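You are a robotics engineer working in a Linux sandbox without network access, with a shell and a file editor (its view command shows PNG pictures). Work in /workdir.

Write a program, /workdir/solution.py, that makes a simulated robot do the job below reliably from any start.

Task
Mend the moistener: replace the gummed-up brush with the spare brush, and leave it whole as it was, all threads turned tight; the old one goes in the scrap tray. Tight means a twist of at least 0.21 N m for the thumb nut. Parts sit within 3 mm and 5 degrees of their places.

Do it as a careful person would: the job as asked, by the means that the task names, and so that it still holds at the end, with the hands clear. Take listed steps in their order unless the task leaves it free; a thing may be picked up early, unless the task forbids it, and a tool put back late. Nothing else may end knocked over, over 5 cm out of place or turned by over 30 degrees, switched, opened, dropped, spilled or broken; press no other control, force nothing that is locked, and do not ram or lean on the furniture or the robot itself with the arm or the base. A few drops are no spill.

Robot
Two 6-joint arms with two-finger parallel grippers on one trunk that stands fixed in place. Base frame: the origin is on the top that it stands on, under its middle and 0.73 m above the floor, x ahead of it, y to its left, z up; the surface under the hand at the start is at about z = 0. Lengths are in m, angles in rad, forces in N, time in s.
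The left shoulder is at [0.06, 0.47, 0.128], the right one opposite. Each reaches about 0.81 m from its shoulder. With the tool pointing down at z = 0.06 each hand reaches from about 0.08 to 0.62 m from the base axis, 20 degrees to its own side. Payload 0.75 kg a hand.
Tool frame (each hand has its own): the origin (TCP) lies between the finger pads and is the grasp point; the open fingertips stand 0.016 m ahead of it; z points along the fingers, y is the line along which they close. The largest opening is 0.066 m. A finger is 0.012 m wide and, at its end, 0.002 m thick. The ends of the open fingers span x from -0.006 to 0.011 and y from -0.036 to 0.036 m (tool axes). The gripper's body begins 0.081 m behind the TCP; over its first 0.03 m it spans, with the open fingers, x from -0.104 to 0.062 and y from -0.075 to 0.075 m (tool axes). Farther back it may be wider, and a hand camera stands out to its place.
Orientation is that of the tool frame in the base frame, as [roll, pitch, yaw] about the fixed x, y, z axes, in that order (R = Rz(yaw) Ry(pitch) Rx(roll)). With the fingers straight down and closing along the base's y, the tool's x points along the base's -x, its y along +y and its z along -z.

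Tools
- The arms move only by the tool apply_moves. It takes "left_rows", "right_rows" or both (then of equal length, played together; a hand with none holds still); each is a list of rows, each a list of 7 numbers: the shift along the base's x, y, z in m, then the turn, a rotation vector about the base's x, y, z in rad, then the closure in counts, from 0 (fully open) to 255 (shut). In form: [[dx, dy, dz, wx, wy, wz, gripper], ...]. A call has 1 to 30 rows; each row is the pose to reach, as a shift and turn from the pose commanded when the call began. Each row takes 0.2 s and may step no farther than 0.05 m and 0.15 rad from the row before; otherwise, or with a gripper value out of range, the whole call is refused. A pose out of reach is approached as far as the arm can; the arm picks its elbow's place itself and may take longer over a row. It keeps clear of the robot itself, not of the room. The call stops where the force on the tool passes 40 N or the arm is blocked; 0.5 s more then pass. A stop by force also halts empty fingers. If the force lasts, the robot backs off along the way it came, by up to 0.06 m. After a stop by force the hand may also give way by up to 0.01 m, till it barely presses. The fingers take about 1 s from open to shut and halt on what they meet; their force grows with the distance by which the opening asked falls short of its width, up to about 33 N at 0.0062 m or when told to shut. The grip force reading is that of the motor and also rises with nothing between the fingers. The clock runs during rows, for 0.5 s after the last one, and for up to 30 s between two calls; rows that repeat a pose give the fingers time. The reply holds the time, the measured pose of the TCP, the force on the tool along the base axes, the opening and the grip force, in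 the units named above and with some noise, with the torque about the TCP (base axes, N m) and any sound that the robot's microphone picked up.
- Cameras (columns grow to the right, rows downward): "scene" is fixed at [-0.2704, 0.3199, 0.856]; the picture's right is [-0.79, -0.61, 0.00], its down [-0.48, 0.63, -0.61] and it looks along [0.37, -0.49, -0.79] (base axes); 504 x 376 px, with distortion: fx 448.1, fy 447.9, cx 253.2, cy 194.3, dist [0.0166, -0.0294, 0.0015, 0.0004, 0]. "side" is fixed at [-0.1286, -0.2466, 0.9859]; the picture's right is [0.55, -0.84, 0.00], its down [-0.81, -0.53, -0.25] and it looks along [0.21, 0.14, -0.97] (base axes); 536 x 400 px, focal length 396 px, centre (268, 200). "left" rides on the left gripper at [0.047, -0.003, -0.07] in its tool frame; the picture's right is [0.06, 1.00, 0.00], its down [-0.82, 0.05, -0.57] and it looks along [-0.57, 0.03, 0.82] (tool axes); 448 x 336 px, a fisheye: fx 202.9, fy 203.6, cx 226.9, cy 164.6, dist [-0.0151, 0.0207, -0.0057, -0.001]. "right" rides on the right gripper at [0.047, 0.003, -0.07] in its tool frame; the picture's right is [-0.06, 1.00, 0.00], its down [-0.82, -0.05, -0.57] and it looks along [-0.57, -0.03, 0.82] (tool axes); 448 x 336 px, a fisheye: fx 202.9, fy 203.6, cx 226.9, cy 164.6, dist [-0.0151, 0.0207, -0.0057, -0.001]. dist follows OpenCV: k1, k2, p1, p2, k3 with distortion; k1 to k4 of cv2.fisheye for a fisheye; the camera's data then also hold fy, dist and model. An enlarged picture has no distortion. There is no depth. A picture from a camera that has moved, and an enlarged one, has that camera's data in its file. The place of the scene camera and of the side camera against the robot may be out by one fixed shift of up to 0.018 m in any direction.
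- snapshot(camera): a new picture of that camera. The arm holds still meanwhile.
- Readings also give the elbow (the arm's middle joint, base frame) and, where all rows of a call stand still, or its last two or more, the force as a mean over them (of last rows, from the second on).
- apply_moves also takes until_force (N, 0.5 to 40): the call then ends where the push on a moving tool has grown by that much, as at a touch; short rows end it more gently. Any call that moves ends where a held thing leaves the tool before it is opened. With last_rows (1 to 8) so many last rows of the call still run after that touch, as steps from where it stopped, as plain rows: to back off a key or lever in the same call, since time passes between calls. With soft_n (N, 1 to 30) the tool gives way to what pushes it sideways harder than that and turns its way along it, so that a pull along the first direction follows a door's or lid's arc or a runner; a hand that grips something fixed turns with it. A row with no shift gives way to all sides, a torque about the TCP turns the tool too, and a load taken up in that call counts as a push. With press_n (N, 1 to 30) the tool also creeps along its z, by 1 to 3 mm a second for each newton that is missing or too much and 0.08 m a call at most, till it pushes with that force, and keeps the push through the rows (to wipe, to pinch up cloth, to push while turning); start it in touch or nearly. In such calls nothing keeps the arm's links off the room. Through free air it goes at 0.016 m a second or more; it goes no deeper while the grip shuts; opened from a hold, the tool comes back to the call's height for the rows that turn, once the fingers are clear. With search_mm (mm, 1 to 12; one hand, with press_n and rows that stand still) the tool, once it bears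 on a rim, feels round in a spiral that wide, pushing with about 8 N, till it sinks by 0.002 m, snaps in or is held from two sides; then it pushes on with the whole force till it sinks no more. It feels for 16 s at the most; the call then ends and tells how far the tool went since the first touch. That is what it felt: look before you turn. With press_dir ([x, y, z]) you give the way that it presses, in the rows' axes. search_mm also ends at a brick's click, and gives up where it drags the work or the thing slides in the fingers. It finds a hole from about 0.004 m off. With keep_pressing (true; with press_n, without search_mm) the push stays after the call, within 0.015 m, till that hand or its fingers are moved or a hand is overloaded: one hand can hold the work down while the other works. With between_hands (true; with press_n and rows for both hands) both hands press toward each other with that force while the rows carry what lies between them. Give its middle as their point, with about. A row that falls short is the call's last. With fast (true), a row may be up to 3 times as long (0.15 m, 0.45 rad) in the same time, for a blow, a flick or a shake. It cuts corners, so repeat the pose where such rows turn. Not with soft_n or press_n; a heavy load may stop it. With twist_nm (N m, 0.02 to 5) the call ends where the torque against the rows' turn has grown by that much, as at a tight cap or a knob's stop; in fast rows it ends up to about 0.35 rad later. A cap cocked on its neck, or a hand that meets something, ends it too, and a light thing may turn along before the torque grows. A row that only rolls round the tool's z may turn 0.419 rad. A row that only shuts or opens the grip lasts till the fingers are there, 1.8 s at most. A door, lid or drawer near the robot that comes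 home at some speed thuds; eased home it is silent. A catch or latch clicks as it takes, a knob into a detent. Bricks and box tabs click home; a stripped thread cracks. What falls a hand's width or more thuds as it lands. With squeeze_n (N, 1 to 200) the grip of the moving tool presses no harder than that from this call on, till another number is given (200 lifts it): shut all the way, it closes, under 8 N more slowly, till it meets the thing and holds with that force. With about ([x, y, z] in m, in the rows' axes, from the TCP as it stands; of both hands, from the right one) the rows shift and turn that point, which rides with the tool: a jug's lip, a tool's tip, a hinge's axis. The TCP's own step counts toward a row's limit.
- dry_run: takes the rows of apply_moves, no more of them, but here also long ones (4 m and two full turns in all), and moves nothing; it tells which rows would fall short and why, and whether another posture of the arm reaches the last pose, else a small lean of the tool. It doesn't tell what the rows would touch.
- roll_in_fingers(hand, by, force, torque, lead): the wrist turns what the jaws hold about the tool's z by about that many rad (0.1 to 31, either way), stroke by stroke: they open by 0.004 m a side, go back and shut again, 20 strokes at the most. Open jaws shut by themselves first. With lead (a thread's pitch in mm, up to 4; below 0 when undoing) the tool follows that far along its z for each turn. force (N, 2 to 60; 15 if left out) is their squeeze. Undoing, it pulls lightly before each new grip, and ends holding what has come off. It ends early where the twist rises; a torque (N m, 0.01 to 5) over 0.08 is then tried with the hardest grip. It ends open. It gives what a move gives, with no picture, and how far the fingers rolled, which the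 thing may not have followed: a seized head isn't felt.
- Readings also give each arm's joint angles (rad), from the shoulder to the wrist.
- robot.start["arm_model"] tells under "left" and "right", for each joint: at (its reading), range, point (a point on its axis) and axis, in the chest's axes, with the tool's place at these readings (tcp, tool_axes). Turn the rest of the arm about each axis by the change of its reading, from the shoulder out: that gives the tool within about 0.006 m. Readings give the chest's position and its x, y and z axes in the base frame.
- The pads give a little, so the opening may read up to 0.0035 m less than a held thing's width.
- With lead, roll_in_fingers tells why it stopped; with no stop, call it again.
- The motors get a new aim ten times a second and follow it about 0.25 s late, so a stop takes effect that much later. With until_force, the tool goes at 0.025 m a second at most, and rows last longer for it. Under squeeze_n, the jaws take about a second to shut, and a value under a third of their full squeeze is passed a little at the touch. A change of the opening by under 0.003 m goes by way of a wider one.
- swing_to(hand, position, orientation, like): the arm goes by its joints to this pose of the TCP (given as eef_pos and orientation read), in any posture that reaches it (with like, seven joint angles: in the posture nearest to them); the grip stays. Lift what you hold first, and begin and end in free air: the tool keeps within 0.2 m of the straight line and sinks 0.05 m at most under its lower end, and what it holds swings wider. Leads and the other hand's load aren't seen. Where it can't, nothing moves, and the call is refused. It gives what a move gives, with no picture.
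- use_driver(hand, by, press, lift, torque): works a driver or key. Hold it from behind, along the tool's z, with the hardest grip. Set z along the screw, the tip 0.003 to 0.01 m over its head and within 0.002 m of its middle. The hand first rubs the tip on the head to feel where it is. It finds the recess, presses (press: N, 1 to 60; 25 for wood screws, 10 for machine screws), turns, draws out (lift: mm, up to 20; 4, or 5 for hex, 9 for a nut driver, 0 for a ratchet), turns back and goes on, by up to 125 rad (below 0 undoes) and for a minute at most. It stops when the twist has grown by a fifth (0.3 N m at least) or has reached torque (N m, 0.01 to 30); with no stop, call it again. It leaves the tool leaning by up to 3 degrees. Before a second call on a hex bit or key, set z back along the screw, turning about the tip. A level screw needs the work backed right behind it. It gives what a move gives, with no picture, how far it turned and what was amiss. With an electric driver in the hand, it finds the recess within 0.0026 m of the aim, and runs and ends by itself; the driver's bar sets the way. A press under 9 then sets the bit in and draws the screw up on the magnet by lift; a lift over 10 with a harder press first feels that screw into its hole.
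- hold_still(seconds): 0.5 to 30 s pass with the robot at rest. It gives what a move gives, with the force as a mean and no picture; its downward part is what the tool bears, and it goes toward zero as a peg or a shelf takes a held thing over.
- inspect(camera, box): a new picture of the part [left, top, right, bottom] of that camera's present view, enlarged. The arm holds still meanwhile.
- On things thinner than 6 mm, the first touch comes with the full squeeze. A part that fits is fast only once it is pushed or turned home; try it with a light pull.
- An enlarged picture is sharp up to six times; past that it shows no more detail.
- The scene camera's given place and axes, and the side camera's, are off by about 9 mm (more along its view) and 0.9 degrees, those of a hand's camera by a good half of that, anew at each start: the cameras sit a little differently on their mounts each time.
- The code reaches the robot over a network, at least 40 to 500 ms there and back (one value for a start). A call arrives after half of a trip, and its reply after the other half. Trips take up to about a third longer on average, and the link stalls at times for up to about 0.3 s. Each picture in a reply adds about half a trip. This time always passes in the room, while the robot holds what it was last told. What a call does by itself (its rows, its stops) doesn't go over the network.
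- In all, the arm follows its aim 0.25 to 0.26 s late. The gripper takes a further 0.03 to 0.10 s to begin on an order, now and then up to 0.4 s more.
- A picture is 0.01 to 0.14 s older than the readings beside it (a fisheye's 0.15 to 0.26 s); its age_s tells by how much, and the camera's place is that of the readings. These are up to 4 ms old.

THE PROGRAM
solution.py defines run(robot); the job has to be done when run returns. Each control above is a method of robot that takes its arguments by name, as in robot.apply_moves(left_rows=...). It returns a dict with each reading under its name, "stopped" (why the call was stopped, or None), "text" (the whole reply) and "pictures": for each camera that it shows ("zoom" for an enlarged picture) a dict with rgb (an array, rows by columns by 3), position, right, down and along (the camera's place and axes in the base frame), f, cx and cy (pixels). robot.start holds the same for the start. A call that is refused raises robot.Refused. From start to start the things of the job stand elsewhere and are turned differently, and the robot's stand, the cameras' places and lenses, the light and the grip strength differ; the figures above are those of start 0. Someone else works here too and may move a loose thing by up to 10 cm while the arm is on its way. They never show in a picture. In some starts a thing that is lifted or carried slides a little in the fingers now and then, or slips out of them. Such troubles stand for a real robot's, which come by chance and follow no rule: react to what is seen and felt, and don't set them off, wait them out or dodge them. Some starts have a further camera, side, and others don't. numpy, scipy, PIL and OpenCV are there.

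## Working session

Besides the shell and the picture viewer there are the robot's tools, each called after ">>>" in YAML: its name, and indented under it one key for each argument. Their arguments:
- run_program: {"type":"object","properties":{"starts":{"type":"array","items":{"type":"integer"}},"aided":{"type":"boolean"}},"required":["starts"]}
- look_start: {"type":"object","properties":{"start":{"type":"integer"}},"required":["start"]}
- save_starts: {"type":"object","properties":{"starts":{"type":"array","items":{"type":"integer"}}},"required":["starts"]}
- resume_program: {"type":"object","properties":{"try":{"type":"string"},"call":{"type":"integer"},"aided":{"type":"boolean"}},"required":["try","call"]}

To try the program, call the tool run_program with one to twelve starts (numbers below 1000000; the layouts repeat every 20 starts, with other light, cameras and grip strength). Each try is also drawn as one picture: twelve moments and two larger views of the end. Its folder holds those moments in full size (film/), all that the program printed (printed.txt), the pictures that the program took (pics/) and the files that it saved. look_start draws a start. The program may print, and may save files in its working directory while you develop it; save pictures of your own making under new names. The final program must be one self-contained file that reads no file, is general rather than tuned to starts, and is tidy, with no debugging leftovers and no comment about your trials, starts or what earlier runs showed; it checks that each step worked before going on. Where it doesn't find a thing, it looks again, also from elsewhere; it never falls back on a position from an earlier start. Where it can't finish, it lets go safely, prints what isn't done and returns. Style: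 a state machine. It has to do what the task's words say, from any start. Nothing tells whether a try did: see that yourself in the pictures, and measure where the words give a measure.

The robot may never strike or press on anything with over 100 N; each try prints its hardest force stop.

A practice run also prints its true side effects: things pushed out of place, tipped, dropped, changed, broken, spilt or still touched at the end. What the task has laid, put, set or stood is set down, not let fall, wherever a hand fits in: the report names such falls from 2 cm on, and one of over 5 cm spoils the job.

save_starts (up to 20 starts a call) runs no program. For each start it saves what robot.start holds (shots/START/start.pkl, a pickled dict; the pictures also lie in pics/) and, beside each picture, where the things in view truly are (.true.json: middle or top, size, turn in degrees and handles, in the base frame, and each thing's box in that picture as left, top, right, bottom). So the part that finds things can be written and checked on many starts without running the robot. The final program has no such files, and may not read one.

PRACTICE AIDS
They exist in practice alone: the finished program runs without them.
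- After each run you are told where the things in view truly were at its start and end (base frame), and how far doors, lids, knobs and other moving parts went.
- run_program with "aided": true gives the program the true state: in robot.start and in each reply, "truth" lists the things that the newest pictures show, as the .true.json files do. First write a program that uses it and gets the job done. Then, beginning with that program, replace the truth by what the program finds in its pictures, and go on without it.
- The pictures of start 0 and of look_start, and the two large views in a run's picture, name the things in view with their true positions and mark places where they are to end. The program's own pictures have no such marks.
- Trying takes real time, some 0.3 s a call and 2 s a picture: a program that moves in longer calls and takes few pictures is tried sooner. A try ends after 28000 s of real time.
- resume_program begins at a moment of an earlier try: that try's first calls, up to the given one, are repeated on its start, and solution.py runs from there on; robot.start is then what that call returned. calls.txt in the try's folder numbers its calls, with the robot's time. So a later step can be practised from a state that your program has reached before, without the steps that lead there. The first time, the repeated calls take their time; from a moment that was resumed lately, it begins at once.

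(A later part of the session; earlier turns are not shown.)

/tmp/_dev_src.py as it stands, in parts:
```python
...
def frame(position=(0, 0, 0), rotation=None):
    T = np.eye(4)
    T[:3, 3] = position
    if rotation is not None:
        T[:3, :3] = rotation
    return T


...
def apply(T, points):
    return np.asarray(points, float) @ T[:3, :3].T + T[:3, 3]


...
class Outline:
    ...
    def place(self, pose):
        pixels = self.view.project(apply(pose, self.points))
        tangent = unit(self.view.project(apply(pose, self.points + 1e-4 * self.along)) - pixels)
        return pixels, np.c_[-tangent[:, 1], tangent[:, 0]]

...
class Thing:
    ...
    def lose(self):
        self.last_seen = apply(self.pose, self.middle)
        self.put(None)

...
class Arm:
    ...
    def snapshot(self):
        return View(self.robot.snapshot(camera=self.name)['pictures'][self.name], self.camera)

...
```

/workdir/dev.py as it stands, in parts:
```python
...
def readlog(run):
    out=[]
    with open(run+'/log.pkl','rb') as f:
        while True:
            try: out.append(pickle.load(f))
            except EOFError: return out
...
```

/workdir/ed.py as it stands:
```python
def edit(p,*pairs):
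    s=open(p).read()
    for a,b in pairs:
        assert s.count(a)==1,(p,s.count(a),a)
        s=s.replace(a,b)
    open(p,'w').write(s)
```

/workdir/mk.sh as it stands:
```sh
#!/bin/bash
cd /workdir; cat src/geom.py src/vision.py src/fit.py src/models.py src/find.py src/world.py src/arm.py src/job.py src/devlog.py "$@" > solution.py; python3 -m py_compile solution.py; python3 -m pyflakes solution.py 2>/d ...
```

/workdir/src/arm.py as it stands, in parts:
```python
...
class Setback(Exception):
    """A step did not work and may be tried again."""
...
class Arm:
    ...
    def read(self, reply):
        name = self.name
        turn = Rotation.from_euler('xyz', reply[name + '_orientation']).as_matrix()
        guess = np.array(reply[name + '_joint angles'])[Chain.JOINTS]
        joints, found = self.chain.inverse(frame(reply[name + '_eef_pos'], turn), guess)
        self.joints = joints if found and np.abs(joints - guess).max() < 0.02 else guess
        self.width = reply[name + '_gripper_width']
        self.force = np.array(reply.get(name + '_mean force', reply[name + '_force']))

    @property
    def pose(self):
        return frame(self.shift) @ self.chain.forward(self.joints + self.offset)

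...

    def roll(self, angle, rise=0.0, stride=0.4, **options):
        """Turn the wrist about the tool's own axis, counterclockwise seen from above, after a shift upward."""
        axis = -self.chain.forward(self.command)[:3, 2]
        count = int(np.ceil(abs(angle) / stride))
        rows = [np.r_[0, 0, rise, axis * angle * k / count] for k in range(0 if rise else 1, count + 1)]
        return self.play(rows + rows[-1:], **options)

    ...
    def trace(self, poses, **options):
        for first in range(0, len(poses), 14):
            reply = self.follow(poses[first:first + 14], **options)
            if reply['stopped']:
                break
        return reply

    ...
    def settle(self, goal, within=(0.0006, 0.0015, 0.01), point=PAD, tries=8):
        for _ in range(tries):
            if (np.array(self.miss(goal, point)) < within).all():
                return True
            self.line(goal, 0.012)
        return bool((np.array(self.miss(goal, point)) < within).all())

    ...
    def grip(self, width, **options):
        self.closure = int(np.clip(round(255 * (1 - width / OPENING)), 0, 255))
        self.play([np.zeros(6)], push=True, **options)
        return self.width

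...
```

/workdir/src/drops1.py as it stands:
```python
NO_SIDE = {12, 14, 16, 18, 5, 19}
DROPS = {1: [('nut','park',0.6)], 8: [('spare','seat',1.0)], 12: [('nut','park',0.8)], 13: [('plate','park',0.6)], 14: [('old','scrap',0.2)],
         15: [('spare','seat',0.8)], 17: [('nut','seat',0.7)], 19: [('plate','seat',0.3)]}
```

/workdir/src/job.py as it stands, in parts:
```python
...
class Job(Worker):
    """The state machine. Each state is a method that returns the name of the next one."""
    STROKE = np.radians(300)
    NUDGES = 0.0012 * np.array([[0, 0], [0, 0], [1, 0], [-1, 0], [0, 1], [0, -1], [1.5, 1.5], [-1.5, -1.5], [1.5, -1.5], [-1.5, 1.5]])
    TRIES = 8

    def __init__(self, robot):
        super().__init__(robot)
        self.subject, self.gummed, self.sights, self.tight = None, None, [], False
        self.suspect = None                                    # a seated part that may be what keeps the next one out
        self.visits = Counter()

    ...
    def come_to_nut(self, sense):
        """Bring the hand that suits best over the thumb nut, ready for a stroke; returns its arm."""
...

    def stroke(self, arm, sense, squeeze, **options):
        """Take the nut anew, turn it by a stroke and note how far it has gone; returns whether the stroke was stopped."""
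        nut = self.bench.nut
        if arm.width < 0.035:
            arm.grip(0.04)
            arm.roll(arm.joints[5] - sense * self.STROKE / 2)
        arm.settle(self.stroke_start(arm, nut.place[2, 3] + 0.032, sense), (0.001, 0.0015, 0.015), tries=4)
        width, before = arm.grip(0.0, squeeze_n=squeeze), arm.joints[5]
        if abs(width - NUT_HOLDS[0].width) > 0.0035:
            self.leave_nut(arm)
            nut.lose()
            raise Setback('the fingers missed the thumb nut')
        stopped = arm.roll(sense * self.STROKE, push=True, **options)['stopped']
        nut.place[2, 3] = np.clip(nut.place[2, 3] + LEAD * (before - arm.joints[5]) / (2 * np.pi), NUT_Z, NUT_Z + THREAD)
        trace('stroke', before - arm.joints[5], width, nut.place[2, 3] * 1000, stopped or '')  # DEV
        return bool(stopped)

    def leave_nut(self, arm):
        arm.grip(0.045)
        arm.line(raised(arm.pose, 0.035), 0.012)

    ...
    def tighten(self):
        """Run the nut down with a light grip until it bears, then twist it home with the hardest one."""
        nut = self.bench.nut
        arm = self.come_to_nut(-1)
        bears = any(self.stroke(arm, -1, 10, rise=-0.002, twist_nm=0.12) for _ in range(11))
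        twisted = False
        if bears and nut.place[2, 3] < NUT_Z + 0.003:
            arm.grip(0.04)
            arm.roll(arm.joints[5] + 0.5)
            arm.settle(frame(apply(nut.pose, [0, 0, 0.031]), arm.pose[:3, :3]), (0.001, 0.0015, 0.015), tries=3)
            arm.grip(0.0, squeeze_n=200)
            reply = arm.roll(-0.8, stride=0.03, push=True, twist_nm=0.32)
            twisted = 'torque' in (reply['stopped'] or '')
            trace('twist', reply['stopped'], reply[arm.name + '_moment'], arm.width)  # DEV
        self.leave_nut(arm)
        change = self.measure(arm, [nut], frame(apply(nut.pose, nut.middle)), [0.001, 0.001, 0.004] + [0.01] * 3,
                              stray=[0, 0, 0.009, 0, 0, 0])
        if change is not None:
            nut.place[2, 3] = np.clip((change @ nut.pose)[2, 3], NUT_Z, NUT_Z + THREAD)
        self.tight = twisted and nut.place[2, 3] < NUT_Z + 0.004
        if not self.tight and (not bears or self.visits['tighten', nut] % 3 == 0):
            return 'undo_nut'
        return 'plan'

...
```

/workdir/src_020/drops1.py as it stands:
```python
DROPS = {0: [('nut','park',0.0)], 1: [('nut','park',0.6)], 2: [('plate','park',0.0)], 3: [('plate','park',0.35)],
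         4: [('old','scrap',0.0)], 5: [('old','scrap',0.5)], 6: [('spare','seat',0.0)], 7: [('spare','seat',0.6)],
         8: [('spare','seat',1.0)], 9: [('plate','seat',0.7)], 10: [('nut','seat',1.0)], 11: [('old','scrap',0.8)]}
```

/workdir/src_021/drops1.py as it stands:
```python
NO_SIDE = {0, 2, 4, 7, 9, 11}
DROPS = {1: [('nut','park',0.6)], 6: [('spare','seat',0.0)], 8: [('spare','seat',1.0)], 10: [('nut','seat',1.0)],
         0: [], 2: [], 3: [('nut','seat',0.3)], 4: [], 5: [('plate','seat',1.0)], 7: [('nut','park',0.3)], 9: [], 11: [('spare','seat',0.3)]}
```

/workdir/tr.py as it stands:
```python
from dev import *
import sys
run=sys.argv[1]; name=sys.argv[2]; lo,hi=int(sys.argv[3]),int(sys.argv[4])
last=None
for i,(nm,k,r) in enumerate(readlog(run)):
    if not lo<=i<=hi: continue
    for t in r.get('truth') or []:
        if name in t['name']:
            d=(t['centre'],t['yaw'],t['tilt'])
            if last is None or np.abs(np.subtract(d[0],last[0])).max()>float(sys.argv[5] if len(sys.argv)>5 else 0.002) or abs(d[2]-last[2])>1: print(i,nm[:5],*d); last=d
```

```bash
cd /workdir && cat > mz.py <<'EOF'
from dev import *
import sys,glob
from scipy.spatial.transform import Rotation as R
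for run in sorted(sum((glob.glob(p) for p in sys.argv[1:]),[])):
    out=[]
    for i,(nm,k,r) in enumerate(readlog(run)):
        if k.get('twist_nm',0)==0.12:
            a='left' if 'left_rows' in k else 'right'
            z=R.from_euler('xyz',r[a+'_orientation']).as_matrix()[:,2]
            out.append('%.2f%s'%(-z@r[a+'_moment'],'*' if r['stopped'] else '')); gf=r[a+'_grip_force']
    if out: print(run[5:],a,' '.join(out))
EOF
python3 mz.py 'runs/02[12]_*' 'runs/018_*' | cut -c1-150
```

```text
018_start10 right 0.08 0.06 0.10 0.08 0.08 0.11 0.01 -0.11*
018_start11 right 0.07 0.11 0.04 0.06 0.01 0.09 0.09 -0.11*
018_start12 right 0.05 0.08 0.06 0.03 0.08 0.11 0.08 -0.16*
018_start13 right 0.07 0.07 0.09 0.13 0.02 0.05 0.12 -0.16*
018_start16 right 0.03 0.10 0.04 0.05 0.06 0.04 0.08 -0.14*
018_start17 right 0.10 0.05 0.06 0.10 0.09 0.11 0.10 -0.12*
018_start18 right 0.08 0.09 0.05 -0.01 0.03 0.02 0.06 -0.10*
018_start19 right 0.07 0.06 0.06 0.06 0.06 0.09 0.10 -0.09*
018_start3 right 0.09 0.08 0.07 0.03 0.09 0.05 0.10 -0.12*
018_start5 right 0.09 0.09 0.07 0.11 0.04 0.00 0.02 -0.16*
018_start8 right 0.02 0.06 0.04 0.10 0.10 0.13 0.09 -0.19*
018_start9 right 0.05 0.08 0.12 0.04 0.09 0.02 -0.02 -0.17*
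021_start20 right 0.10 0.07 0.06 0.01 0.03 0.07 0.09 -0.03*
021_start22 right 0.05 0.05 0.05 0.04 0.07 0.05 0.09 -0.22*
021_start23 right 0.08 0.11 0.03 0.09 0.04 0.10 0.07 -0.16*
021_start24 right 0.07 0.02 0.06 0.12 0.06 0.08 0.09 -0.20*
021_start25 right 0.04 0.12 0.04 0.03 0.06 0.04 0.09 -0.10*
021_start26 right 0.05 0.05 0.09 0.04 0.09 0.09 0.06 -0.15*
021_start27 right 0.03 0.09 0.12 0.10 0.10 0.07 0.00 0.16 -0.12*
021_start29 right 0.10 0.10 0.15 0.08 0.07 0.10 0.08 -0.09*
021_start30 right 0.04 0.01 0.05 0.00 0.11 -0.00 -0.03 -0.10*
021_start31 right 0.04 0.07 0.08 0.05 0.08 0.04 0.03 -0.15*
022_start32 right 0.06 -0.05* 0.04 0.04 0.06 0.07 0.07 -0.26*
022_start33 right 0.07 0.10 0.10 0.09 0.02 0.05 0.10 -0.21*
022_start34 right 0.09 0.05 0.11 0.05 0.10 0.06 0.04 -0.08*
022_start36 right 0.06 0.06 0.05 0.10 0.05 0.05 0.08 -0.15*
022_start39 right 0.02 0.03 0.09 0.08 0.09 -0.04* 0.10 -0.10*
022_start41 right 0.07 0.09 0.07 0.09 0.07 -0.03 0.10 -0.12*
022_start42 right 0.10 0.05 0.14 0.08 0.06 0.09 0.02 -0.15*
022_start45 right 0.08 0.11 0.07 0.08 0.08 0.09 0.07 -0.19*
```

```bash
cd /workdir && cp -r src src_022b && python3 - <<'EOF'
from ed import edit
edit('src/arm.py',("""        self.force = np.array(reply.get(name + '_mean force', reply[name + '_force']))
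""","""        self.force = np.array(reply.get(name + '_mean force', reply[name + '_force']))
        self.twist = -turn[:, 2] @ reply[name + '_moment']
"""),
("def roll(self, angle, rise=0.0, stride=0.4, **options):","def roll(self, angle, rise=0.0, **options):"),
("count = int(np.ceil(abs(angle) / stride))","count = int(np.ceil(abs(angle) / 0.4))"))
edit('src/job.py',
('''    def stroke(self, arm, sense, squeeze, **options):
        """Take the nut anew, turn it by a stroke and note how far it has gone; returns whether the stroke was stopped."""
        nut = self.bench.nut
''','''    def grip_nut(self, arm, sense, squeeze):
        """Take the nut anew, with the wrist turned back for a whole stroke."""
        nut = self.bench.nut
'''),
('''        width, before = arm.grip(0.0, squeeze_n=squeeze), arm.joints[5]
        if abs(width - NUT_HOLDS[0].width) > 0.0035:
            self.leave_nut(arm)
            nut.lose()
            raise Setback('the fingers missed the thumb nut')
        stopped = arm.roll(sense * self.STROKE, push=True, **options)['stopped']
''','''        if abs(arm.grip(0.0, squeeze_n=squeeze) - NUT_HOLDS[0].width) > 0.0035:
            self.leave_nut(arm)
            nut.lose()
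            raise Setback('the fingers missed the thumb nut')

    def stroke(self, arm, sense, squeeze, **options):
        """Turn the nut by a stroke and note how far it has gone; returns whether the stroke was stopped."""
        self.grip_nut(arm, sense, squeeze)
        nut, before = self.bench.nut, arm.joints[5]
        stopped = arm.roll(sense * self.STROKE, push=True, **options)['stopped']
'''),
("trace('stroke', before - arm.joints[5], width, nut","trace('stroke', before - arm.joints[5], arm.width, nut"),
('''    def leave_nut(self, arm):
''','''    def twist_home(self, arm):
        """Turn the nut on in small steps, with the hardest grip, until it is well past tight; returns the twist reached."""
        self.grip_nut(arm, -1, 200)
        reached = 0.0
        for _ in range(40):
            before = arm.twist
            if arm.roll(-0.04, push=True)['stopped']:
                break
            reached = max(reached, (before + arm.twist) / 2)
            trace('twist', arm.twist, reached)  # DEV
            if reached > 2 * self.TIGHT:
                break
        return reached

    def leave_nut(self, arm):
'''),
('''        twisted = False
        if bears and nut.place[2, 3] < NUT_Z + 0.003:
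            arm.grip(0.04)
            arm.roll(arm.joints[5] + 0.5)
            arm.settle(frame(apply(nut.pose, [0, 0, 0.031]), arm.pose[:3, :3]), (0.001, 0.0015, 0.015), tries=3)
            arm.grip(0.0, squeeze_n=200)
            reply = arm.roll(-0.8, stride=0.03, push=True, twist_nm=0.32)
            twisted = 'torque' in (reply['stopped'] or '')
            trace('twist', reply['stopped'], reply[arm.name + '_moment'], arm.width)  # DEV
''','''        twist = self.twist_home(arm) if bears and nut.place[2, 3] < NUT_Z + 0.003 else 0.0
'''),
("self.tight = twisted and nut","self.tight = twist > 1.5 * self.TIGHT and nut"),
("    STROKE = np.radians(300)\n","    STROKE, TIGHT = np.radians(300), 0.21\n"))
EOF
grep -n "stride=" src/*.py | grep roll; ls src; cat > /tmp/res.py <<'EOF'

RESUME = '/workdir/runs/022_start33/cp_0468_tighten_nut.pkl'
EOF
grep -rn "RESUME =" --include=*.py . | grep -v runs/ | head; grep -n "^RESUME" runs/0[01]*/solution.py | grep -v None | tail -3
```

```text
src/job_draft.py:368:        r = arm.roll(-0.7, stride=0.03, push=True, twist_nm=0.32)
arm.py
devlog.py
drops1.py
find.py
fit.py
geom.py
inject.py
job.py
job_draft.py
models.py
vision.py
world.py
./src/devlog.py:83:RESUME = None
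./src_021/devlog.py:82:RESUME = None
./src_022b/devlog.py:83:RESUME = None
./src_020/devlog.py:82:RESUME = None
```

```bash
cd /workdir && cat > src/brk.py <<'EOF'

def breakaway(job):
    print('tight', job.tight)
    arm = job.come_to_nut(1); job.grip_nut(arm, 1, 200); out = []
    for k in range(24):
        arm.roll(0.025, push=True); out.append('%.2f' % arm.twist)
        if k % 4 == 3: out.append(str([t['yaw'] for t in job.robot.snapshot(camera=arm.name).get('truth', []) if t['name'] == 'thumb nut']))
    print('undo', *out)
Job.finish = breakaway
RESUME = '/workdir/runs/022_start33/cp_0468_tighten_nut.pkl'
EOF
./mk.sh src/brk.py
```

```text
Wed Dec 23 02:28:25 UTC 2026
```

>>> resume_program:
  try: "022_start33"
  call: 468
  aided: true

```text
start 33: the program ran to its end; ended at 868 s after 121 calls; force stops 0; side effects: wet nut is still touched; picture: runs/026_start33/film.png
truly, at the start (base frame, m): clean brush middle [0.208, -0.05, 0.044], turned -90.0 degrees; spare brush middle [0.328, -0.235, 0.042], turned -122.0 degrees; clean brush middle [0.272, -0.05, 0.044], turned -90.0 degrees; keeper plate middle [0.24, -0.05, 0.056], turned -90.0 degrees; thumb nut middle [0.24, -0.126, 0.055], turned -90.0 degrees; gummed-up brush middle [0.24, -0.05, 0.044], turned -90.0 degrees; wet scrap top [0.23, 0.19, 0.004], turned -90.0 degrees; leaflet middle [0.509, 0.074, 0.133], turned -88.0 degrees; scrap tray middle [0.23, 0.19, 0.02], turned -90.0 degrees; brush stand middle [0.328, -0.235, 0.01], turned -122.0 degrees
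truly, at the end (base frame, m): clean brush middle [0.208, -0.05, 0.044], turned -90.0 degrees; spare brush middle [0.24, -0.05, 0.044], turned -90.0 degrees; clean brush middle [0.272, -0.05, 0.044], turned -90.0 degrees; keeper plate middle [0.239, -0.05, 0.056], turned -90.0 degrees; thumb nut middle [0.24, -0.126, 0.055], turned -68.0 degrees; gummed-up brush middle [0.232, 0.186, 0.04], turned -90.0 degrees; wet scrap top [0.23, 0.19, 0.004], turned -90.0 degrees; brush stand middle [0.328, -0.235, 0.01], turned -122.0 degrees; scrap tray middle [0.23, 0.19, 0.02], turned -90.0 degrees; leaflet middle [0.509, 0.074, 0.133], turned -88.0 degrees
tight True
undo -0.28 -0.32 -0.32 -0.24 [-98.0] -0.27 -0.30 -0.20 -0.22 [-91.0] -0.20 -0.19 -0.18 -0.16 [-85.0] -0.13 -0.06 -0.15 -0.12 [-80.0] -0.12 -0.10 -0.07 -0.10 [-73.0] 0.00 -0.11 -0.03 -0.12 [-68.0]
calls 589 real 735 {('park', 'keeper plate'): 2}
```

```bash
cd /workdir && grep -E "twist|stroke" runs/026_start33/trace.txt | cut -c1-120 | tr '\n' ';'; echo; python3 tr.py runs/026_start33 nut 50 120 | tail -5
```

```text
481 stroke -5.22 0.0274 44.7 ;487 stroke -5.23 0.0271 43.6 ;495 stroke -5.23 0.0273 42.6 ;503 stroke -5.23 0.027 42 ;510 stroke -5.23 0.0271 42 ;516 stroke -5.23 0.0274 42 ;524 stroke -5.23 0.0271 42 ;530 stroke -1.8 0.0275 42 stopped in row 8 (right hand): the torque grew by the amount asked; the commanded pose is now ;536 twist 0.299 0.169;537 twist 0.373 0.336;538 twist 0.389 0.381;539 twist 0.392 0.391;540 twist 0.451 0.422;
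50 apply [0.24, -0.126, 0.056] -73.0 0
```

```bash
cd /workdir && cat > solution.py <<'EOF'
def run(robot):
    def nut():
        return [t['yaw'] for t in robot.snapshot(camera='right')['truth'] if t['name'] == 'thumb nut']
    def sweep(grip, count, step):
        out = []
        for k in range(count):
            r = robot.apply_moves(right_rows=[[0, 0, 0, 0, 0, step, grip]] * 2)
            out.append('%.2f' % (r['right_moment'][2]) + (str(nut()) if grip and k % 4 == 3 else '')
                       + ''.join(l for l in r['text'].split('\n') if 'sound' in l or 'crack' in l))
        print(' '.join(out))
    print('nut', nut())
    sweep(255, 24, -0.025)
    sweep(255, 44, 0.02)
EOF
```

```text
(no output)
```

>>> resume_program:
  try: "022_start33"
  call: 532
  aided: true

```text
start 33: the program ran to its end; ended at 885 s after 86 calls; force stops 0; side effects: wet nut is still touched; picture: runs/027_start33/film.png
truly, at the start (base frame, m): clean brush middle [0.208, -0.05, 0.044], turned -90.0 degrees; spare brush middle [0.328, -0.235, 0.042], turned -122.0 degrees; clean brush middle [0.272, -0.05, 0.044], turned -90.0 degrees; keeper plate middle [0.24, -0.05, 0.056], turned -90.0 degrees; thumb nut middle [0.24, -0.126, 0.055], turned -90.0 degrees; gummed-up brush middle [0.24, -0.05, 0.044], turned -90.0 degrees; wet scrap top [0.23, 0.19, 0.004], turned -90.0 degrees; leaflet middle [0.509, 0.074, 0.133], turned -88.0 degrees; scrap tray middle [0.23, 0.19, 0.02], turned -90.0 degrees; brush stand middle [0.328, -0.235, 0.01], turned -122.0 degrees
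truly, at the end (base frame, m): clean brush middle [0.208, -0.05, 0.044], turned -90.0 degrees; spare brush middle [0.24, -0.05, 0.044], turned -90.0 degrees; clean brush middle [0.272, -0.05, 0.044], turned -90.0 degrees; keeper plate middle [0.24, -0.05, 0.056], turned -90.0 degrees; thumb nut middle [0.24, -0.126, 0.055], turned -66.0 degrees; gummed-up brush middle [0.23, 0.188, 0.04], turned -90.0 degrees; wet scrap top [0.23, 0.19, 0.004], turned -90.0 degrees; brush stand middle [0.328, -0.235, 0.01], turned -122.0 degrees; scrap tray middle [0.23, 0.19, 0.02], turned -90.0 degrees; leaflet middle [0.509, 0.074, 0.133], turned -88.0 degrees
nut [-93.0]
0.09 0.37 0.41 0.35[-94.0] 0.42 0.39 0.30 0.37[-95.0] 0.33 0.45 0.34 0.34[-96.0] 0.41 0.38 0.49 0.56[-98.0] 0.61 0.52 0.64 0.64[-101.0] 0.64 0.70 0.56 0.68[-103.0]
0.32 0.05 -0.14 -0.27[-103.0] -0.40 -0.22 -0.30 -0.34[-102.0] -0.33 -0.35 -0.41 -0.40[-101.0] -0.43 -0.43 -0.50 -0.42[-99.0] -0.48 -0.49 -0.44 -0.46[-95.0] -0.47 -0.36 -0.37 -0.34[-90.0] -0.34 -0.30 -0.33 -0.25[-86.0] -0.27 -0.23 -0.16 -0.18[-81.0] -0.17 -0.17 -0.18 -0.14[-76.0] -0.12 -0.16 -0.05 -0.14[-71.0] -0.06 -0.04 -0.05 -0.04[-66.0]
```

```bash
cd /workdir && python3 - <<'EOF'
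from ed import edit
edit('src/job.py',
("if reached > 2 * self.TIGHT:","if reached > self.FIRM:"),
("self.tight = twist > 1.5 * self.TIGHT and nut","self.tight = twist > self.TIGHT and nut"),
("    STROKE, TIGHT = np.radians(300), 0.21\n","    STROKE = np.radians(300)\n    TIGHT, FIRM = 0.35, 0.5                                    # twists read at the wrist: surely over 0.21 N m; aimed at\n"),
("until it is well past tight; returns","until it is firm; returns"))
EOF
cat src/vision.py src/fit.py src/find.py
```

```text
# ---------------------------------------------------------------- cameras

TO_TINT = np.array([[1 / 3, 1.0, -0.5], [1 / 3, 0.0, 1.0], [1 / 3, -1.0, -0.5]])    # log RGB to brightness, warmth, greenness


class View:
    """One picture with its lens. pose is the camera's place in the base frame, as reported unless it is known better;
    an enlarged picture takes the bench's colour from the whole picture."""

    def __init__(self, picture, pose=None, whole=None):
        self.rgb = np.asarray(picture['rgb'])
        self.height, self.width = self.rgb.shape[:2]
        axes = np.array([picture['right'], picture['down'], picture['along']], float).T
        self.pose = frame(picture['position'], Rotation.from_matrix(axes).as_matrix()) if pose is None else pose
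        self.focal = np.array([picture['f'], picture.get('fy', picture['f'])], float)
        self.centre = np.array([picture['cx'], picture['cy']], float)
        self.fisheye = picture.get('model') == 'fisheye'
        self.dist = np.array(picture.get('dist', [0.0] * 5), float)
        self.log = np.log(self.rgb.astype(np.float32) + 16.0)
        self.bench = self.bench_colour() if whole is None else whole.bench

    def grid(self, step):
        return np.stack(np.meshgrid(np.arange(0, self.width, step), np.arange(0, self.height, step)), -1).astype(float)

    def bench_colour(self):
        pixels = self.grid(6)
        slope = self.rays(pixels) @ self.pose[2, :3]
        colours = self.log[::6, ::6][self.shows(pixels) & (slope < np.median(slope))]
        light = colours.mean(1)
        return np.median(colours[light >= np.percentile(light, 45)], 0)

    def blurred(self, sigma):
        return cv2.GaussianBlur(self.log, (0, 0), sigma)

    def tints(self):
        return (self.blurred(0.7) - self.bench) @ TO_TINT

    def project(self, points):
        """Pixels of points given in the camera's axes."""
        x, y, z = np.moveaxis(np.asarray(points, float), -1, 0)
        k = self.dist
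        if self.fisheye:
            radius = np.maximum(np.hypot(x, y), 1e-12)
            a = np.arctan2(radius, z)
            scale = a * (1 + k[0] * a ** 2 + k[1] * a ** 4 + k[2] * a ** 6 + k[3] * a ** 8) / radius
            u, v = x * scale, y * scale
        else:
            z = np.maximum(z, 1e-4)
            x, y = x / z, y / z
            r2 = np.minimum(x * x + y * y, 1.5)
            scale = 1 + k[0] * r2 + k[1] * r2 ** 2 + k[4] * r2 ** 3
            u = x * scale + 2 * k[2] * x * y + k[3] * (r2 + 2 * x * x)
            v = y * scale + k[2] * (r2 + 2 * y * y) + 2 * k[3] * x * y
        return np.stack([u, v], -1) * self.focal + self.centre

    def rays(self, pixels):
        """Unit rays, in the camera's axes, through pixels."""
        pixels = np.asarray(pixels, float)
        plain = (pixels - self.centre) / self.focal
        for _ in range(6):
            angle = np.maximum(np.linalg.norm(plain, axis=-1, keepdims=True), 1e-9)
            if self.fisheye:
                rays = np.concatenate([plain / angle * np.sin(angle), np.cos(angle)], -1)
            else:
                rays = unit(np.concatenate([plain, np.ones_like(angle)], -1))
            plain = plain + (pixels - self.project(rays)) / self.focal
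        return rays

    def shows(self, pixels, margin=2.0):
        inside = (pixels > margin).all(-1) & (pixels < np.array([self.width, self.height]) - 1 - margin).all(-1)
        if self.fisheye:
            inside &= np.linalg.norm((pixels - self.centre) / self.focal, axis=-1) < 1.08
        return inside

    def sample(self, image, pixels):
        pixels = np.asarray(pixels, np.float32)
        return cv2.remap(image, pixels[..., 0], pixels[..., 1], cv2.INTER_LINEAR, borderMode=cv2.BORDER_REPLICATE)

# ---------------------------------------------------------------- fitting solid models to edges

# Each material against the bench, in log units: brightness, warmth, greenness, and how far the brightness strays.
MATERIALS = {
    'bench': (0.0, 0.0, 0.0, 0.25), 'blue': (-1.05, -0.7, -0.13, 0.35), 'steel': (0.05, -0.02, 0.0, 1.0),
    'ferrule': (-0.4, 0.0, 0.0, 0.6), 'yellow': (-0.35, 1.35, 0.46, 0.4), 'red': (-0.68, 1.15, -0.43, 0.3),
    'brass': (-0.9, 1.0, 0.33, 0.4), 'cream': (-0.2, 0.28, 0.065, 0.5), 'gum': (-1.1, 0.56, -0.025, 0.4),
    'black': (-1.2, -0.07, -0.02, 0.3), 'white': (0.08, 0.0, 0.0, 0.5), 'bore': (-1.4, 1.0, -0.4, 0.4),
    'tuft': (0.1, 0.28, 0.065, 0.1), 'sheen': (-0.62, -0.06, -0.02, 0.4), 'hidden': (-2.0, 0.0, 0.0, 0.1)}
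MATERIAL = {name: index for index, name in enumerate(MATERIALS)}
TINTS, STRAY = np.array(list(MATERIALS.values()))[:, :3], np.array(list(MATERIALS.values()))[:, 3]
TONES = TINTS @ np.linalg.inv(TO_TINT)
MODEL_ERROR = 0.00015
GOOD_FIT = 0.45                                              # the least share of an outline that a picture must bear out


class Solid:
    """A convex solid between two outlines with equally many corners; trust weighs its edges."""

    def __init__(self, lower, upper, material, trust=1.0):
        count = len(lower)
        self.corners = np.vstack([lower, upper])
        self.material, self.trust = MATERIAL[material], trust
        ring, after = np.arange(count), (np.arange(count) + 1) % count
        self.edges = np.vstack([np.c_[ring, after], np.c_[ring, after] + count, np.c_[ring, ring + count]])
        faces = [ring, ring + count] + [[a, b, b + count, a + count] for a, b in zip(ring, after)]
        planes = []
        for face in faces:
            points = self.corners[face]
            middle = points.mean(0)
            normal = unit(np.cross(points - middle, np.roll(points, -1, 0) - middle).sum(0))
            normal *= np.sign(normal @ (middle - self.corners.mean(0)))
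            planes.append(np.r_[normal, (self.corners @ normal).max()])
        self.planes = np.array(planes)
        self.middle = self.corners.mean(0)
        self.radius = np.linalg.norm(self.corners - self.middle, axis=1).max()

    def depth(self, origin, rays):
        """Distance along each ray to the solid (inf where it misses), and how squarely the ray meets it."""
        result, square = np.full(len(rays), np.inf), np.ones(len(rays))
        offset = self.middle - origin
        near = np.flatnonzero(offset @ offset - (rays @ offset) ** 2 < self.radius ** 2)
        if len(near):
            rate = rays[near] @ self.planes[:, :3].T
            rate[np.abs(rate) < 1e-12] = 1e-12
            reach = (self.planes[:, 3] - self.planes[:, :3] @ origin) / rate
            face = np.arange(len(near)), np.where(rate < 0, reach, -np.inf).argmax(1)
            leave = np.where(rate > 0, reach, np.inf).min(1)
            result[near] = np.where((reach[face] < leave) & (reach[face] > 0), reach[face], np.inf)
            square[near] = -rate[face]
        return result, square


def prism(outline, bottom, top, material, trust=1.0, at=(0, 0)):
    outline = np.asarray(outline, float) + at
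    level = np.ones((len(outline), 1))
    return Solid(np.hstack([outline, level * bottom]), np.hstack([outline, level * top]), material, trust)


def oblong(half_x, half_y, radius=0.0):
    if not radius:
        return np.array([[half_x, half_y], [-half_x, half_y], [-half_x, -half_y], [half_x, -half_y]])
    arcs = []
    for quarter, centre in enumerate(oblong(half_x - radius, half_y - radius)):
        angles = (quarter + np.linspace(0, 1, 4)) * np.pi / 2
        arcs.append(centre + radius * np.c_[np.cos(angles), np.sin(angles)])
    return np.vstack(arcs)


def disc(radius, corners=16):
    angles = np.arange(corners) * 2 * np.pi / corners
    return radius * np.c_[np.cos(angles), np.sin(angles)]


def corners(solids):
    return np.vstack([solid.corners for solid in solids])


def cast(scene, rays):
    """Depth and material of what each ray meets first; scene lists (solids, pose in the camera)."""
    depth, material, square = np.full(len(rays), np.inf), np.zeros(len(rays), int), np.ones(len(rays))
    for solids, pose in scene:
        origin, local = inv(pose)[:3, 3], rays @ pose[:3, :3]
        for solid in solids:
            reach, angle = solid.depth(origin, local)
            nearer = reach < depth
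            depth[nearer], material[nearer], square[nearer] = reach[nearer], solid.material, angle[nearer]
    material[(material == MATERIAL['black']) & (square < 0.2)] = MATERIAL['sheen']
    return depth, material


class Outline:
    """The points of a body's edges that a view should show, with the colour step expected at each."""

    def __init__(self, view, solids, pose, others=(), spacing=5.0):
        self.view = view
        first = np.vstack([s.corners[s.edges[:, 0]] for s in solids])
        second = np.vstack([s.corners[s.edges[:, 1]] for s in solids])
        trust = np.concatenate([np.full(len(s.edges), s.trust) for s in solids])
        ends = [np.clip(view.project(apply(pose, p)), -300, 800) for p in (first, second)]
        length = np.linalg.norm(ends[0] - ends[1], axis=1)
        counts = np.where((trust > 0) & (length > 1.5), np.clip(length / spacing, 1, 80), 0).astype(int)
        edge = np.repeat(np.arange(len(counts)), counts)
        share = (np.arange(len(edge)) - np.repeat(np.cumsum(counts) - counts, counts) + 0.5) / counts[edge]
        self.edge, self.weight = edge, trust[edge]
        self.along = unit(second - first)[edge]
        self.points = first[edge] + (second - first)[edge] * share[:, None]
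        self.step = np.zeros((len(edge), 3))
        self.stray = np.zeros(len(edge))
        seen = apply(pose, self.points)
        self.flaw = MODEL_ERROR / self.weight * view.focal[0] / np.linalg.norm(seen, axis=1)
        self.keep(view.shows(view.project(seen), 3) & (seen[:, 2] > 0.01))
        if not len(self.points):
            return
        self.grain = max(1.0, np.median(self.flaw))
        pixels, normals = self.place(pose)
        scene = [(solids, pose)] + list(others)
        seen = apply(pose, self.points)
        distance = np.linalg.norm(seen, axis=1)
        rays = np.vstack([unit(seen), view.rays(pixels + 0.7 * normals), view.rays(pixels - 0.7 * normals)])
        depth, material = (a.reshape(3, -1) for a in cast(scene, rays))
        self.step = TONES[material[1]] - TONES[material[2]]
        self.stray = np.hypot(STRAY[material[1]], STRAY[material[2]])
        self.keep((depth[0] > distance - 0.0006) & (material[1] != material[2])
                  & (material[1:] != MATERIAL['hidden']).all(0))

    def keep(self, which):
        for name in ('edge', 'weight', 'flaw', 'along', 'points', 'step', 'stray'):
            setattr(self, name, getattr(self, name)[which])

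    def thinned(self):
        self.keep(np.arange(len(self.points)) % (1 + len(self.points) // 250) == 0)
        return self

    def place(self, pose):
        pixels = self.view.project(apply(pose, self.points))
        tangent = unit(self.view.project(apply(pose, self.points + 1e-4 * self.along)) - pixels)
        return pixels, np.c_[-tangent[:, 1], tangent[:, 0]]

    def likeness(self, steps):
        """How well colour steps, shaped (points, places, 3), match the expected ones: 0 to 1."""
        light, want_light = steps.mean(-1), self.step.mean(-1)[:, None]
        want_hue = self.step - want_light
        hue_size = np.linalg.norm(want_hue, axis=1)[:, None]
        hue = np.einsum('npc,nc->np', steps, unit(want_hue))
        sure = np.clip(np.abs(want_light) / (1.3 * self.stray[:, None] + 1e-6), 0, 1)
        light = sure * light * np.sign(want_light) + (1 - sure) * np.abs(light)
        hue_share = np.clip(hue_size / 0.7, 0, 1)
        strength = np.maximum((1 - 0.6 * hue_share) * light + 1.3 * hue_share * hue, 0)
        return strength / (strength + 0.25)

    def match(self, pose, reach):
        """Best edge within reach, in grains, of each point: its pixel, the normal there and its strength."""
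        pixels, normals = self.place(pose)
        offsets = np.arange(-int(2 * reach) - 4, int(2 * reach) + 5) * 0.5 * self.grain
        spots = pixels[:, None] + offsets[None, :, None] * normals[:, None]
        sideways = np.c_[normals[:, 1], -normals[:, 0]][:, None]
        colours = sum(self.view.sample(self.view.log, spots + k * sideways) for k in (-1.2, 0, 1.2)) / 3
        likeness = self.likeness((colours[:, 4:-2] + colours[:, 5:-1] + colours[:, 6:]
                                  - colours[:, 2:-4] - colours[:, 1:-5] - colours[:, :-6]) / 3)
        before, here, after, offsets = likeness[:, :-2], likeness[:, 1:-1], likeness[:, 2:], offsets[4:-4]
        merit = np.where((here >= before) & (here > after), here, 0) * np.exp(-0.5 * (offsets / (reach * self.grain)) ** 2)
        best = np.arange(len(merit)), merit.argmax(1)
        a, b, c = before[best], here[best], after[best]
        shift = offsets[best[1]] + 0.5 * self.grain * np.clip(0.5 * (a - c) / np.minimum(a - 2 * b + c, -1e-9), -0.5, 0.5)
        return pixels + shift[:, None] * normals, normals, np.where(merit[best] > 0, b, 0)

    def fitness(self, poses, gap):
        """A rough score for each of many nearby poses, from colour steps taken gap pixels to each side."""
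        soft = self.view.blurred(gap / 2.5)
        normals = self.place(poses[len(poses) // 2])[1][:, None]
        pixels = self.view.project(apply_all(poses, self.points))
        steps = self.view.sample(soft, pixels + gap * normals) - self.view.sample(soft, pixels - gap * normals)
        return self.weight @ (self.likeness(steps) * self.view.shows(pixels)) / self.weight.sum()

    def information(self, strength):
        """Weight of each matched point; those of one edge share the model's flaw there."""
        clear = np.clip(strength / 0.5, 0, 1) ** 2
        return clear / (1 / self.weight + np.bincount(self.edge, clear)[self.edge] * self.flaw ** 2)

    def agreement(self, pose):
        """For each point, how surely a fitting edge lies right on it: 0 to 1."""
        found, normals, strength = self.match(pose, 2.5)
        miss = ((found - self.place(pose)[0]) * normals).sum(1) / np.hypot(1.0, np.minimum(self.flaw, 1.5 * self.grain))
        return np.clip(strength / 0.35, 0, 1) * np.exp(-0.5 * miss ** 2)

    def backlit(self, pose):
        """Share of a dark body's outline that has the light bench right outside it."""
        if len(self.points) < 8:
            return 0.0
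        pixels, normals = self.place(pose)
        outside = pixels + 2.5 * np.sign(self.step.mean(1))[:, None] * normals
        return np.mean(self.view.sample(self.view.log, outside[:, None]).mean(-1) > self.view.bench.mean() - 0.6)


def nudged(pose, step, pivot):
    """The pose after a shift and a turn about pivot, all given in the body's own axes."""
    turn = rot(step[3:])
    return pose @ frame(step[:3] + pivot - turn @ pivot, turn)


def refine(views, solids, start, scene, doubt, reaches=(6, 4, 2.5, 2), prior=None, pivot=(0, 0, 0)):
    """Pose of a body, in a camera that took all the views, that lays its outline on the pictures' edges.

    scene lists what else is in sight; doubt is the spread of the prior along the body's axes.
    Returns the pose and the share of the outline that agrees with the pictures, in which telling edges count more."""
    pivot, doubt = np.asarray(pivot, float), np.asarray(doubt, float)
    prior = start if prior is None else prior
    offset = inv(prior) @ start
    step = np.r_[apply(offset, pivot) - pivot, rotvec(offset)]
    pose = start
    for reach in reaches:
        outlines = [Outline(view, solids, pose, scene) for view in views]
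        outlines = [outline for outline in outlines if len(outline.points) >= 8]
        if not outlines:
            return pose, 0.0
        for _ in range(2):
            matches = [outline.match(pose, reach) for outline in outlines]
            base = np.concatenate([o.information(m[2]) for o, m in zip(outlines, matches)])
            grain = np.concatenate([np.full(len(o.points), o.grain) for o in outlines])

            def misses(trial):
                place = nudged(prior, trial, pivot)
                return np.concatenate([((o.view.project(apply(place, o.points)) - m[0]) * m[1]).sum(1)
                                       for o, m in zip(outlines, matches)])
            now = misses(step)
            J = np.array([(misses(step + 1e-5 * e) - now) / 1e-5 for e in np.eye(6)]).T
            change = np.zeros(6)
            for scale in (0.6, 0.4, 0.3, 0.25):
                weight = base / (1 + ((now + J @ change) / (scale * reach * grain)) ** 2) ** 2
                change = -np.linalg.solve((J.T * weight) @ J + np.diag(doubt ** -2),
                                          (J.T * weight) @ now + step / doubt ** 2)
            step = step + change
            pose = nudged(prior, step, pivot)
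    weight = np.concatenate([outline.weight for outline in outlines])
    leverage = weight * ((J @ np.linalg.inv((J.T * weight) @ J + np.diag(100 * doubt ** -2))) * J).sum(1)
    agreement = np.concatenate([outline.agreement(pose) for outline in outlines])
    return pose, (np.average(agreement, weights=weight) + np.average(agreement, weights=leverage)) / 2


def seek(view, solids, start, span, turns, count=3, pivot=(0, 0, 0)):
    """The likeliest poses of a body that may be shifted by span across the view and turned about its z."""
    pivot = np.asarray(pivot, float)
    centre = apply(start, pivot)
    distance = np.linalg.norm(centre)
    across = unit(np.cross(centre, [0.0, 1.0, 0.0]))
    upward = unit(np.cross(centre, across))
    scale = np.linalg.norm(view.project(centre + 1e-3 * across) - view.project(centre)) / 1e-3
    pitch = max(2.5 / scale, span / 16)
    gap = 0.8 * pitch * scale
    line = np.arange(-span, span + pitch / 2, pitch)
    swings = np.array([frame(rotation=rot((a * across + b * upward) / distance)) for a in line for b in line])
    found = []
    for turn in turns:
        pose = nudged(start, np.array([0, 0, 0, 0, 0, turn]), pivot)
        outline = Outline(view, solids, pose, [], spacing=max(4.0, 2 * gap))
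        if len(outline.points) >= 8:
            grid = outline.thinned().fitness(swings @ pose, gap).reshape(len(line), len(line))
            found += [(grid.flat[k], swings[k] @ pose) for k in np.flatnonzero(grid == ndimage.maximum_filter(grid, 5))]
    return [pose for _, pose in sorted(found, key=lambda item: -item[0])[:count]]


def scatter(view, solids, start, scene, stray, count=6, samples=4001):
    """The likeliest poses of a body that may have strayed so far along and about each of its axes."""
    outline, found = Outline(view, solids, start, scene), []
    if len(outline.points) >= 8:
        steps = np.random.default_rng(0).uniform(-1, 1, (samples, 6)) * stray
        steps[samples // 2] = 0.0
        poses = start @ np.array([frame(step[:3], rot(step[3:])) for step in steps])
        score, ends = outline.thinned().fitness(poses, 3.0), apply_all(poses, corners(solids[:3]))
        for _ in range(count):
            best = score.argmax()
            found.append(poses[best])
            score[np.linalg.norm(ends - ends[:, [best]], axis=-1).max(0) < 0.003] = -1.0
    return found

# ---------------------------------------------------------------- finding a body anywhere and in any pose

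class Evidence:
    """For each pixel of a view, how much better each material explains it than the things known to be in sight."""

    def __init__(self, view, scene):
        self.view = view
        spread = np.c_[STRAY + 0.15, 0.06 + 0.24 * np.abs(TINTS[:, 1]), 0.03 + 0.22 * np.abs(TINTS[:, 2])]
        misfit = (((view.tints()[:, :, None] - TINTS) / spread).astype(np.float32) ** 2).sum(-1)
        self.fits = np.exp(-0.125 * misfit ** 2 / (1 + 0.1 * misfit))
        pixels, size = view.grid(3), (view.width, view.height)
        depth, material = (a.reshape(pixels.shape[:2]) for a in cast(scene, view.rays(pixels.reshape(-1, 2))))
        enlarged = lambda image: cv2.resize(image.astype(np.float32), size, interpolation=cv2.INTER_NEAREST)
        self.depth = enlarged(np.minimum(ndimage.maximum_filter(depth, 3), 9.0))
        self.open = (enlarged(material != MATERIAL['hidden']) > 0) & view.shows(view.grid(1), 0)
        self.known = enlarged(ndimage.maximum_filter(material > 0, 5)) > 0
        blur = 3 + 2 * int(view.focal[0] / 200)
        explained = np.max([enlarged(ndimage.maximum_filter(material == k, blur)) * self.fits[..., k] for k in np.unique(material)], 0)
        self.gain = (self.fits - np.maximum(explained, 0.3)[..., None]) * self.open[..., None]

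    def patches(self, material):
        """Middle and area, in pixels, of each unexplained patch of a material."""
        mask = (self.gain[..., MATERIAL[material]] > 0.2).astype(np.uint8)
        _, _, stats, middles = cv2.connectedComponentsWithStats(cv2.morphologyEx(mask, cv2.MORPH_CLOSE, np.ones((3, 3), np.uint8)))
        return [(middle, area) for middle, area in zip(middles[1:], stats[1:, cv2.CC_STAT_AREA]) if area >= 6]

    def read(self, table, skin, poses):
        """A table's value under each point of a skin at each pose, and the pixels that the point covers (0 if unseen)."""
        points, materials, patch = skin
        seen = apply_all(poses, points)
        distance, pixels = np.linalg.norm(seen, axis=-1), self.view.project(seen)
        u, v = np.moveaxis(np.clip(pixels.round(), 0, [self.view.width - 1, self.view.height - 1]).astype(int), -1, 0)
        visible = self.view.shows(pixels, 0) & self.open[v, u] & (distance < self.depth[v, u] + 0.012)
        return table[v, u, materials[:, None]], visible * patch * (self.view.focal[0] / distance) ** 2

    def score(self, skin, poses):
        gain, cover = self.read(self.gain, skin, poses)
        return (gain * cover).sum(0)

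    def colouring(self, skin, pose):
        """How well the worst of a body's main materials shows where it should: 0 to 1."""
        fits, cover = (a[:, 0] for a in self.read(self.fits, skin, pose[None]))
        parts = [skin[1] == k for k in np.unique(skin[1]) if cover[skin[1] == k].sum() > 0.04 * cover.sum()]
        return min((np.average(fits[part], weights=cover[part]) for part in parts), default=0.0)


def skin_of(solids, pose, count=32):
    """Evenly spread points of a body's side that faces the camera, their materials, and the area that each stands for."""
    seen = apply(pose, corners(solids))
    along = unit(seen.mean(0))
    across = unit(np.cross(along, [0.0, 1.0, 0.0]))
    axes = np.array([across, np.cross(along, across)])
    flat = seen @ axes.T / (seen @ along)[:, None]
    low, size = flat.min(0), np.ptp(flat, axis=0)
    share = (np.stack(np.meshgrid(np.arange(count), np.arange(count)), -1).reshape(-1, 2) + 0.5) / count
    rays = unit(along + (low + share * size) @ axes)
    depth, material = cast([(solids, pose)], rays)
    hit = np.isfinite(depth)
    return apply(inv(pose), rays[hit] * depth[hit, None]), material[hit], size.prod() * (seen.mean(0) @ along / count) ** 2


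def anneal(evidence, solids, pose, pivot, scene, looseness):
    """Shake a rough pose, ever more gently, toward the one that suits the colours and edges best."""
    random = np.random.default_rng(0)
    for scale in (1.0, 0.7, 0.5, 0.35, 0.25):
        centre = apply(pose, pivot)
        distance, skin = np.linalg.norm(centre), skin_of(solids, pose, 24)
        shifts = scale * (0.003 * random.normal(size=(161, 3)) + 0.04 * random.normal(size=(161, 1)) * centre)
        turns = scale * looseness * random.normal(size=(161, 3))
        shifts[80] = turns[80] = 0.0
        poses = np.array([frame(shift) @ nudged(pose, np.r_[0, 0, 0, turn], pivot) for shift, turn in zip(shifts, turns)])
        score = evidence.score(skin, poses)
        score /= max(score.max(), 0.1 * len(skin[0]) * skin[2] * (evidence.view.focal[0] / distance) ** 2, 1.0)
        gap = max(1.5, scale * 0.005 * evidence.view.focal[0] / distance)
        outline = Outline(evidence.view, solids, pose, scene, spacing=max(5.0, 2 * gap))
        if len(outline.points) >= 8:
            score += 2 * outline.fitness(poses, gap)
        pose = poses[score.argmax()]
    return pose


def hunt(view, solids, mark, turns, levels, looseness, scene, allowed):
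    """Poses in the base frame, each with its merit and the best first, at which a view seems to show a body.

    The body has a patch of the material mark, about one of the turns, and its lowest point near one of the levels."""
    evidence, origin, to_camera = Evidence(view, scene), view.pose[:3, 3], inv(view.pose)
    marked = corners([solid for solid in solids if solid.material == MATERIAL[mark]])
    pivot, sides, looseness = marked.mean(0), np.sort(np.ptp(marked, axis=0)), np.array([looseness, looseness, 0.12])
    found = []
    for middle, area in sorted(evidence.patches(mark), key=lambda patch: -patch[1]):
        ray = view.pose[:3, :3] @ view.rays(middle)
        reach = lambda height: origin + ray * (height - origin[2]) / min(ray[2], -0.05)
        place = reach(np.median(levels) + pivot[2])
        share = area * (np.linalg.norm(place - origin) / view.focal[0]) ** 2 / (sides[1] * sides[2])
        if not allowed(place) or not 0.08 < share < 4.0 or len(found) >= 12:
            continue
        rough = []
        for turn in turns:
            skin = skin_of(solids, to_camera @ frame(place - turn @ pivot, turn))
            shown = skin[0][skin[1] == MATERIAL[mark]]
            if len(shown) >= 3:
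                spot, low = turn @ shown.mean(0), (corners(solids) @ turn[2]).min()
                poses = np.array([to_camera @ frame(reach(level - low + spot[2]) - spot, turn) for level in levels])
                score = evidence.score(skin, poses)
                rough.append((score.max(), poses[score.argmax()]))
        starts = []
        for _, pose in sorted(rough, key=lambda item: -item[0]):
            if len(starts) < 2 + len(levels) and all(np.linalg.norm(difference(pose, other)[3:]) > 0.4 for other in starts):
                starts.append(pose)
        for pose in starts:
            pose = anneal(evidence, solids, pose, pivot, scene, looseness)
            pose, agreement = refine([view], solids, pose, scene, [0.01] * 3 + list(looseness), (5, 4, 3, 2), pivot=pivot)
            found.append((view.pose @ pose, agreement * min(1.0, evidence.colouring(skin_of(solids, pose), pose) / 0.55)))
    return sorted(found, key=lambda item: -item[1])
```

```bash
cd /workdir && ./mk.sh src/inject.py src/drops1.py && python3 smoke.py runs/021_start23 45 2>&1 | tail -5
```

```text
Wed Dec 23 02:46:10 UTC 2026
ok to 46
```

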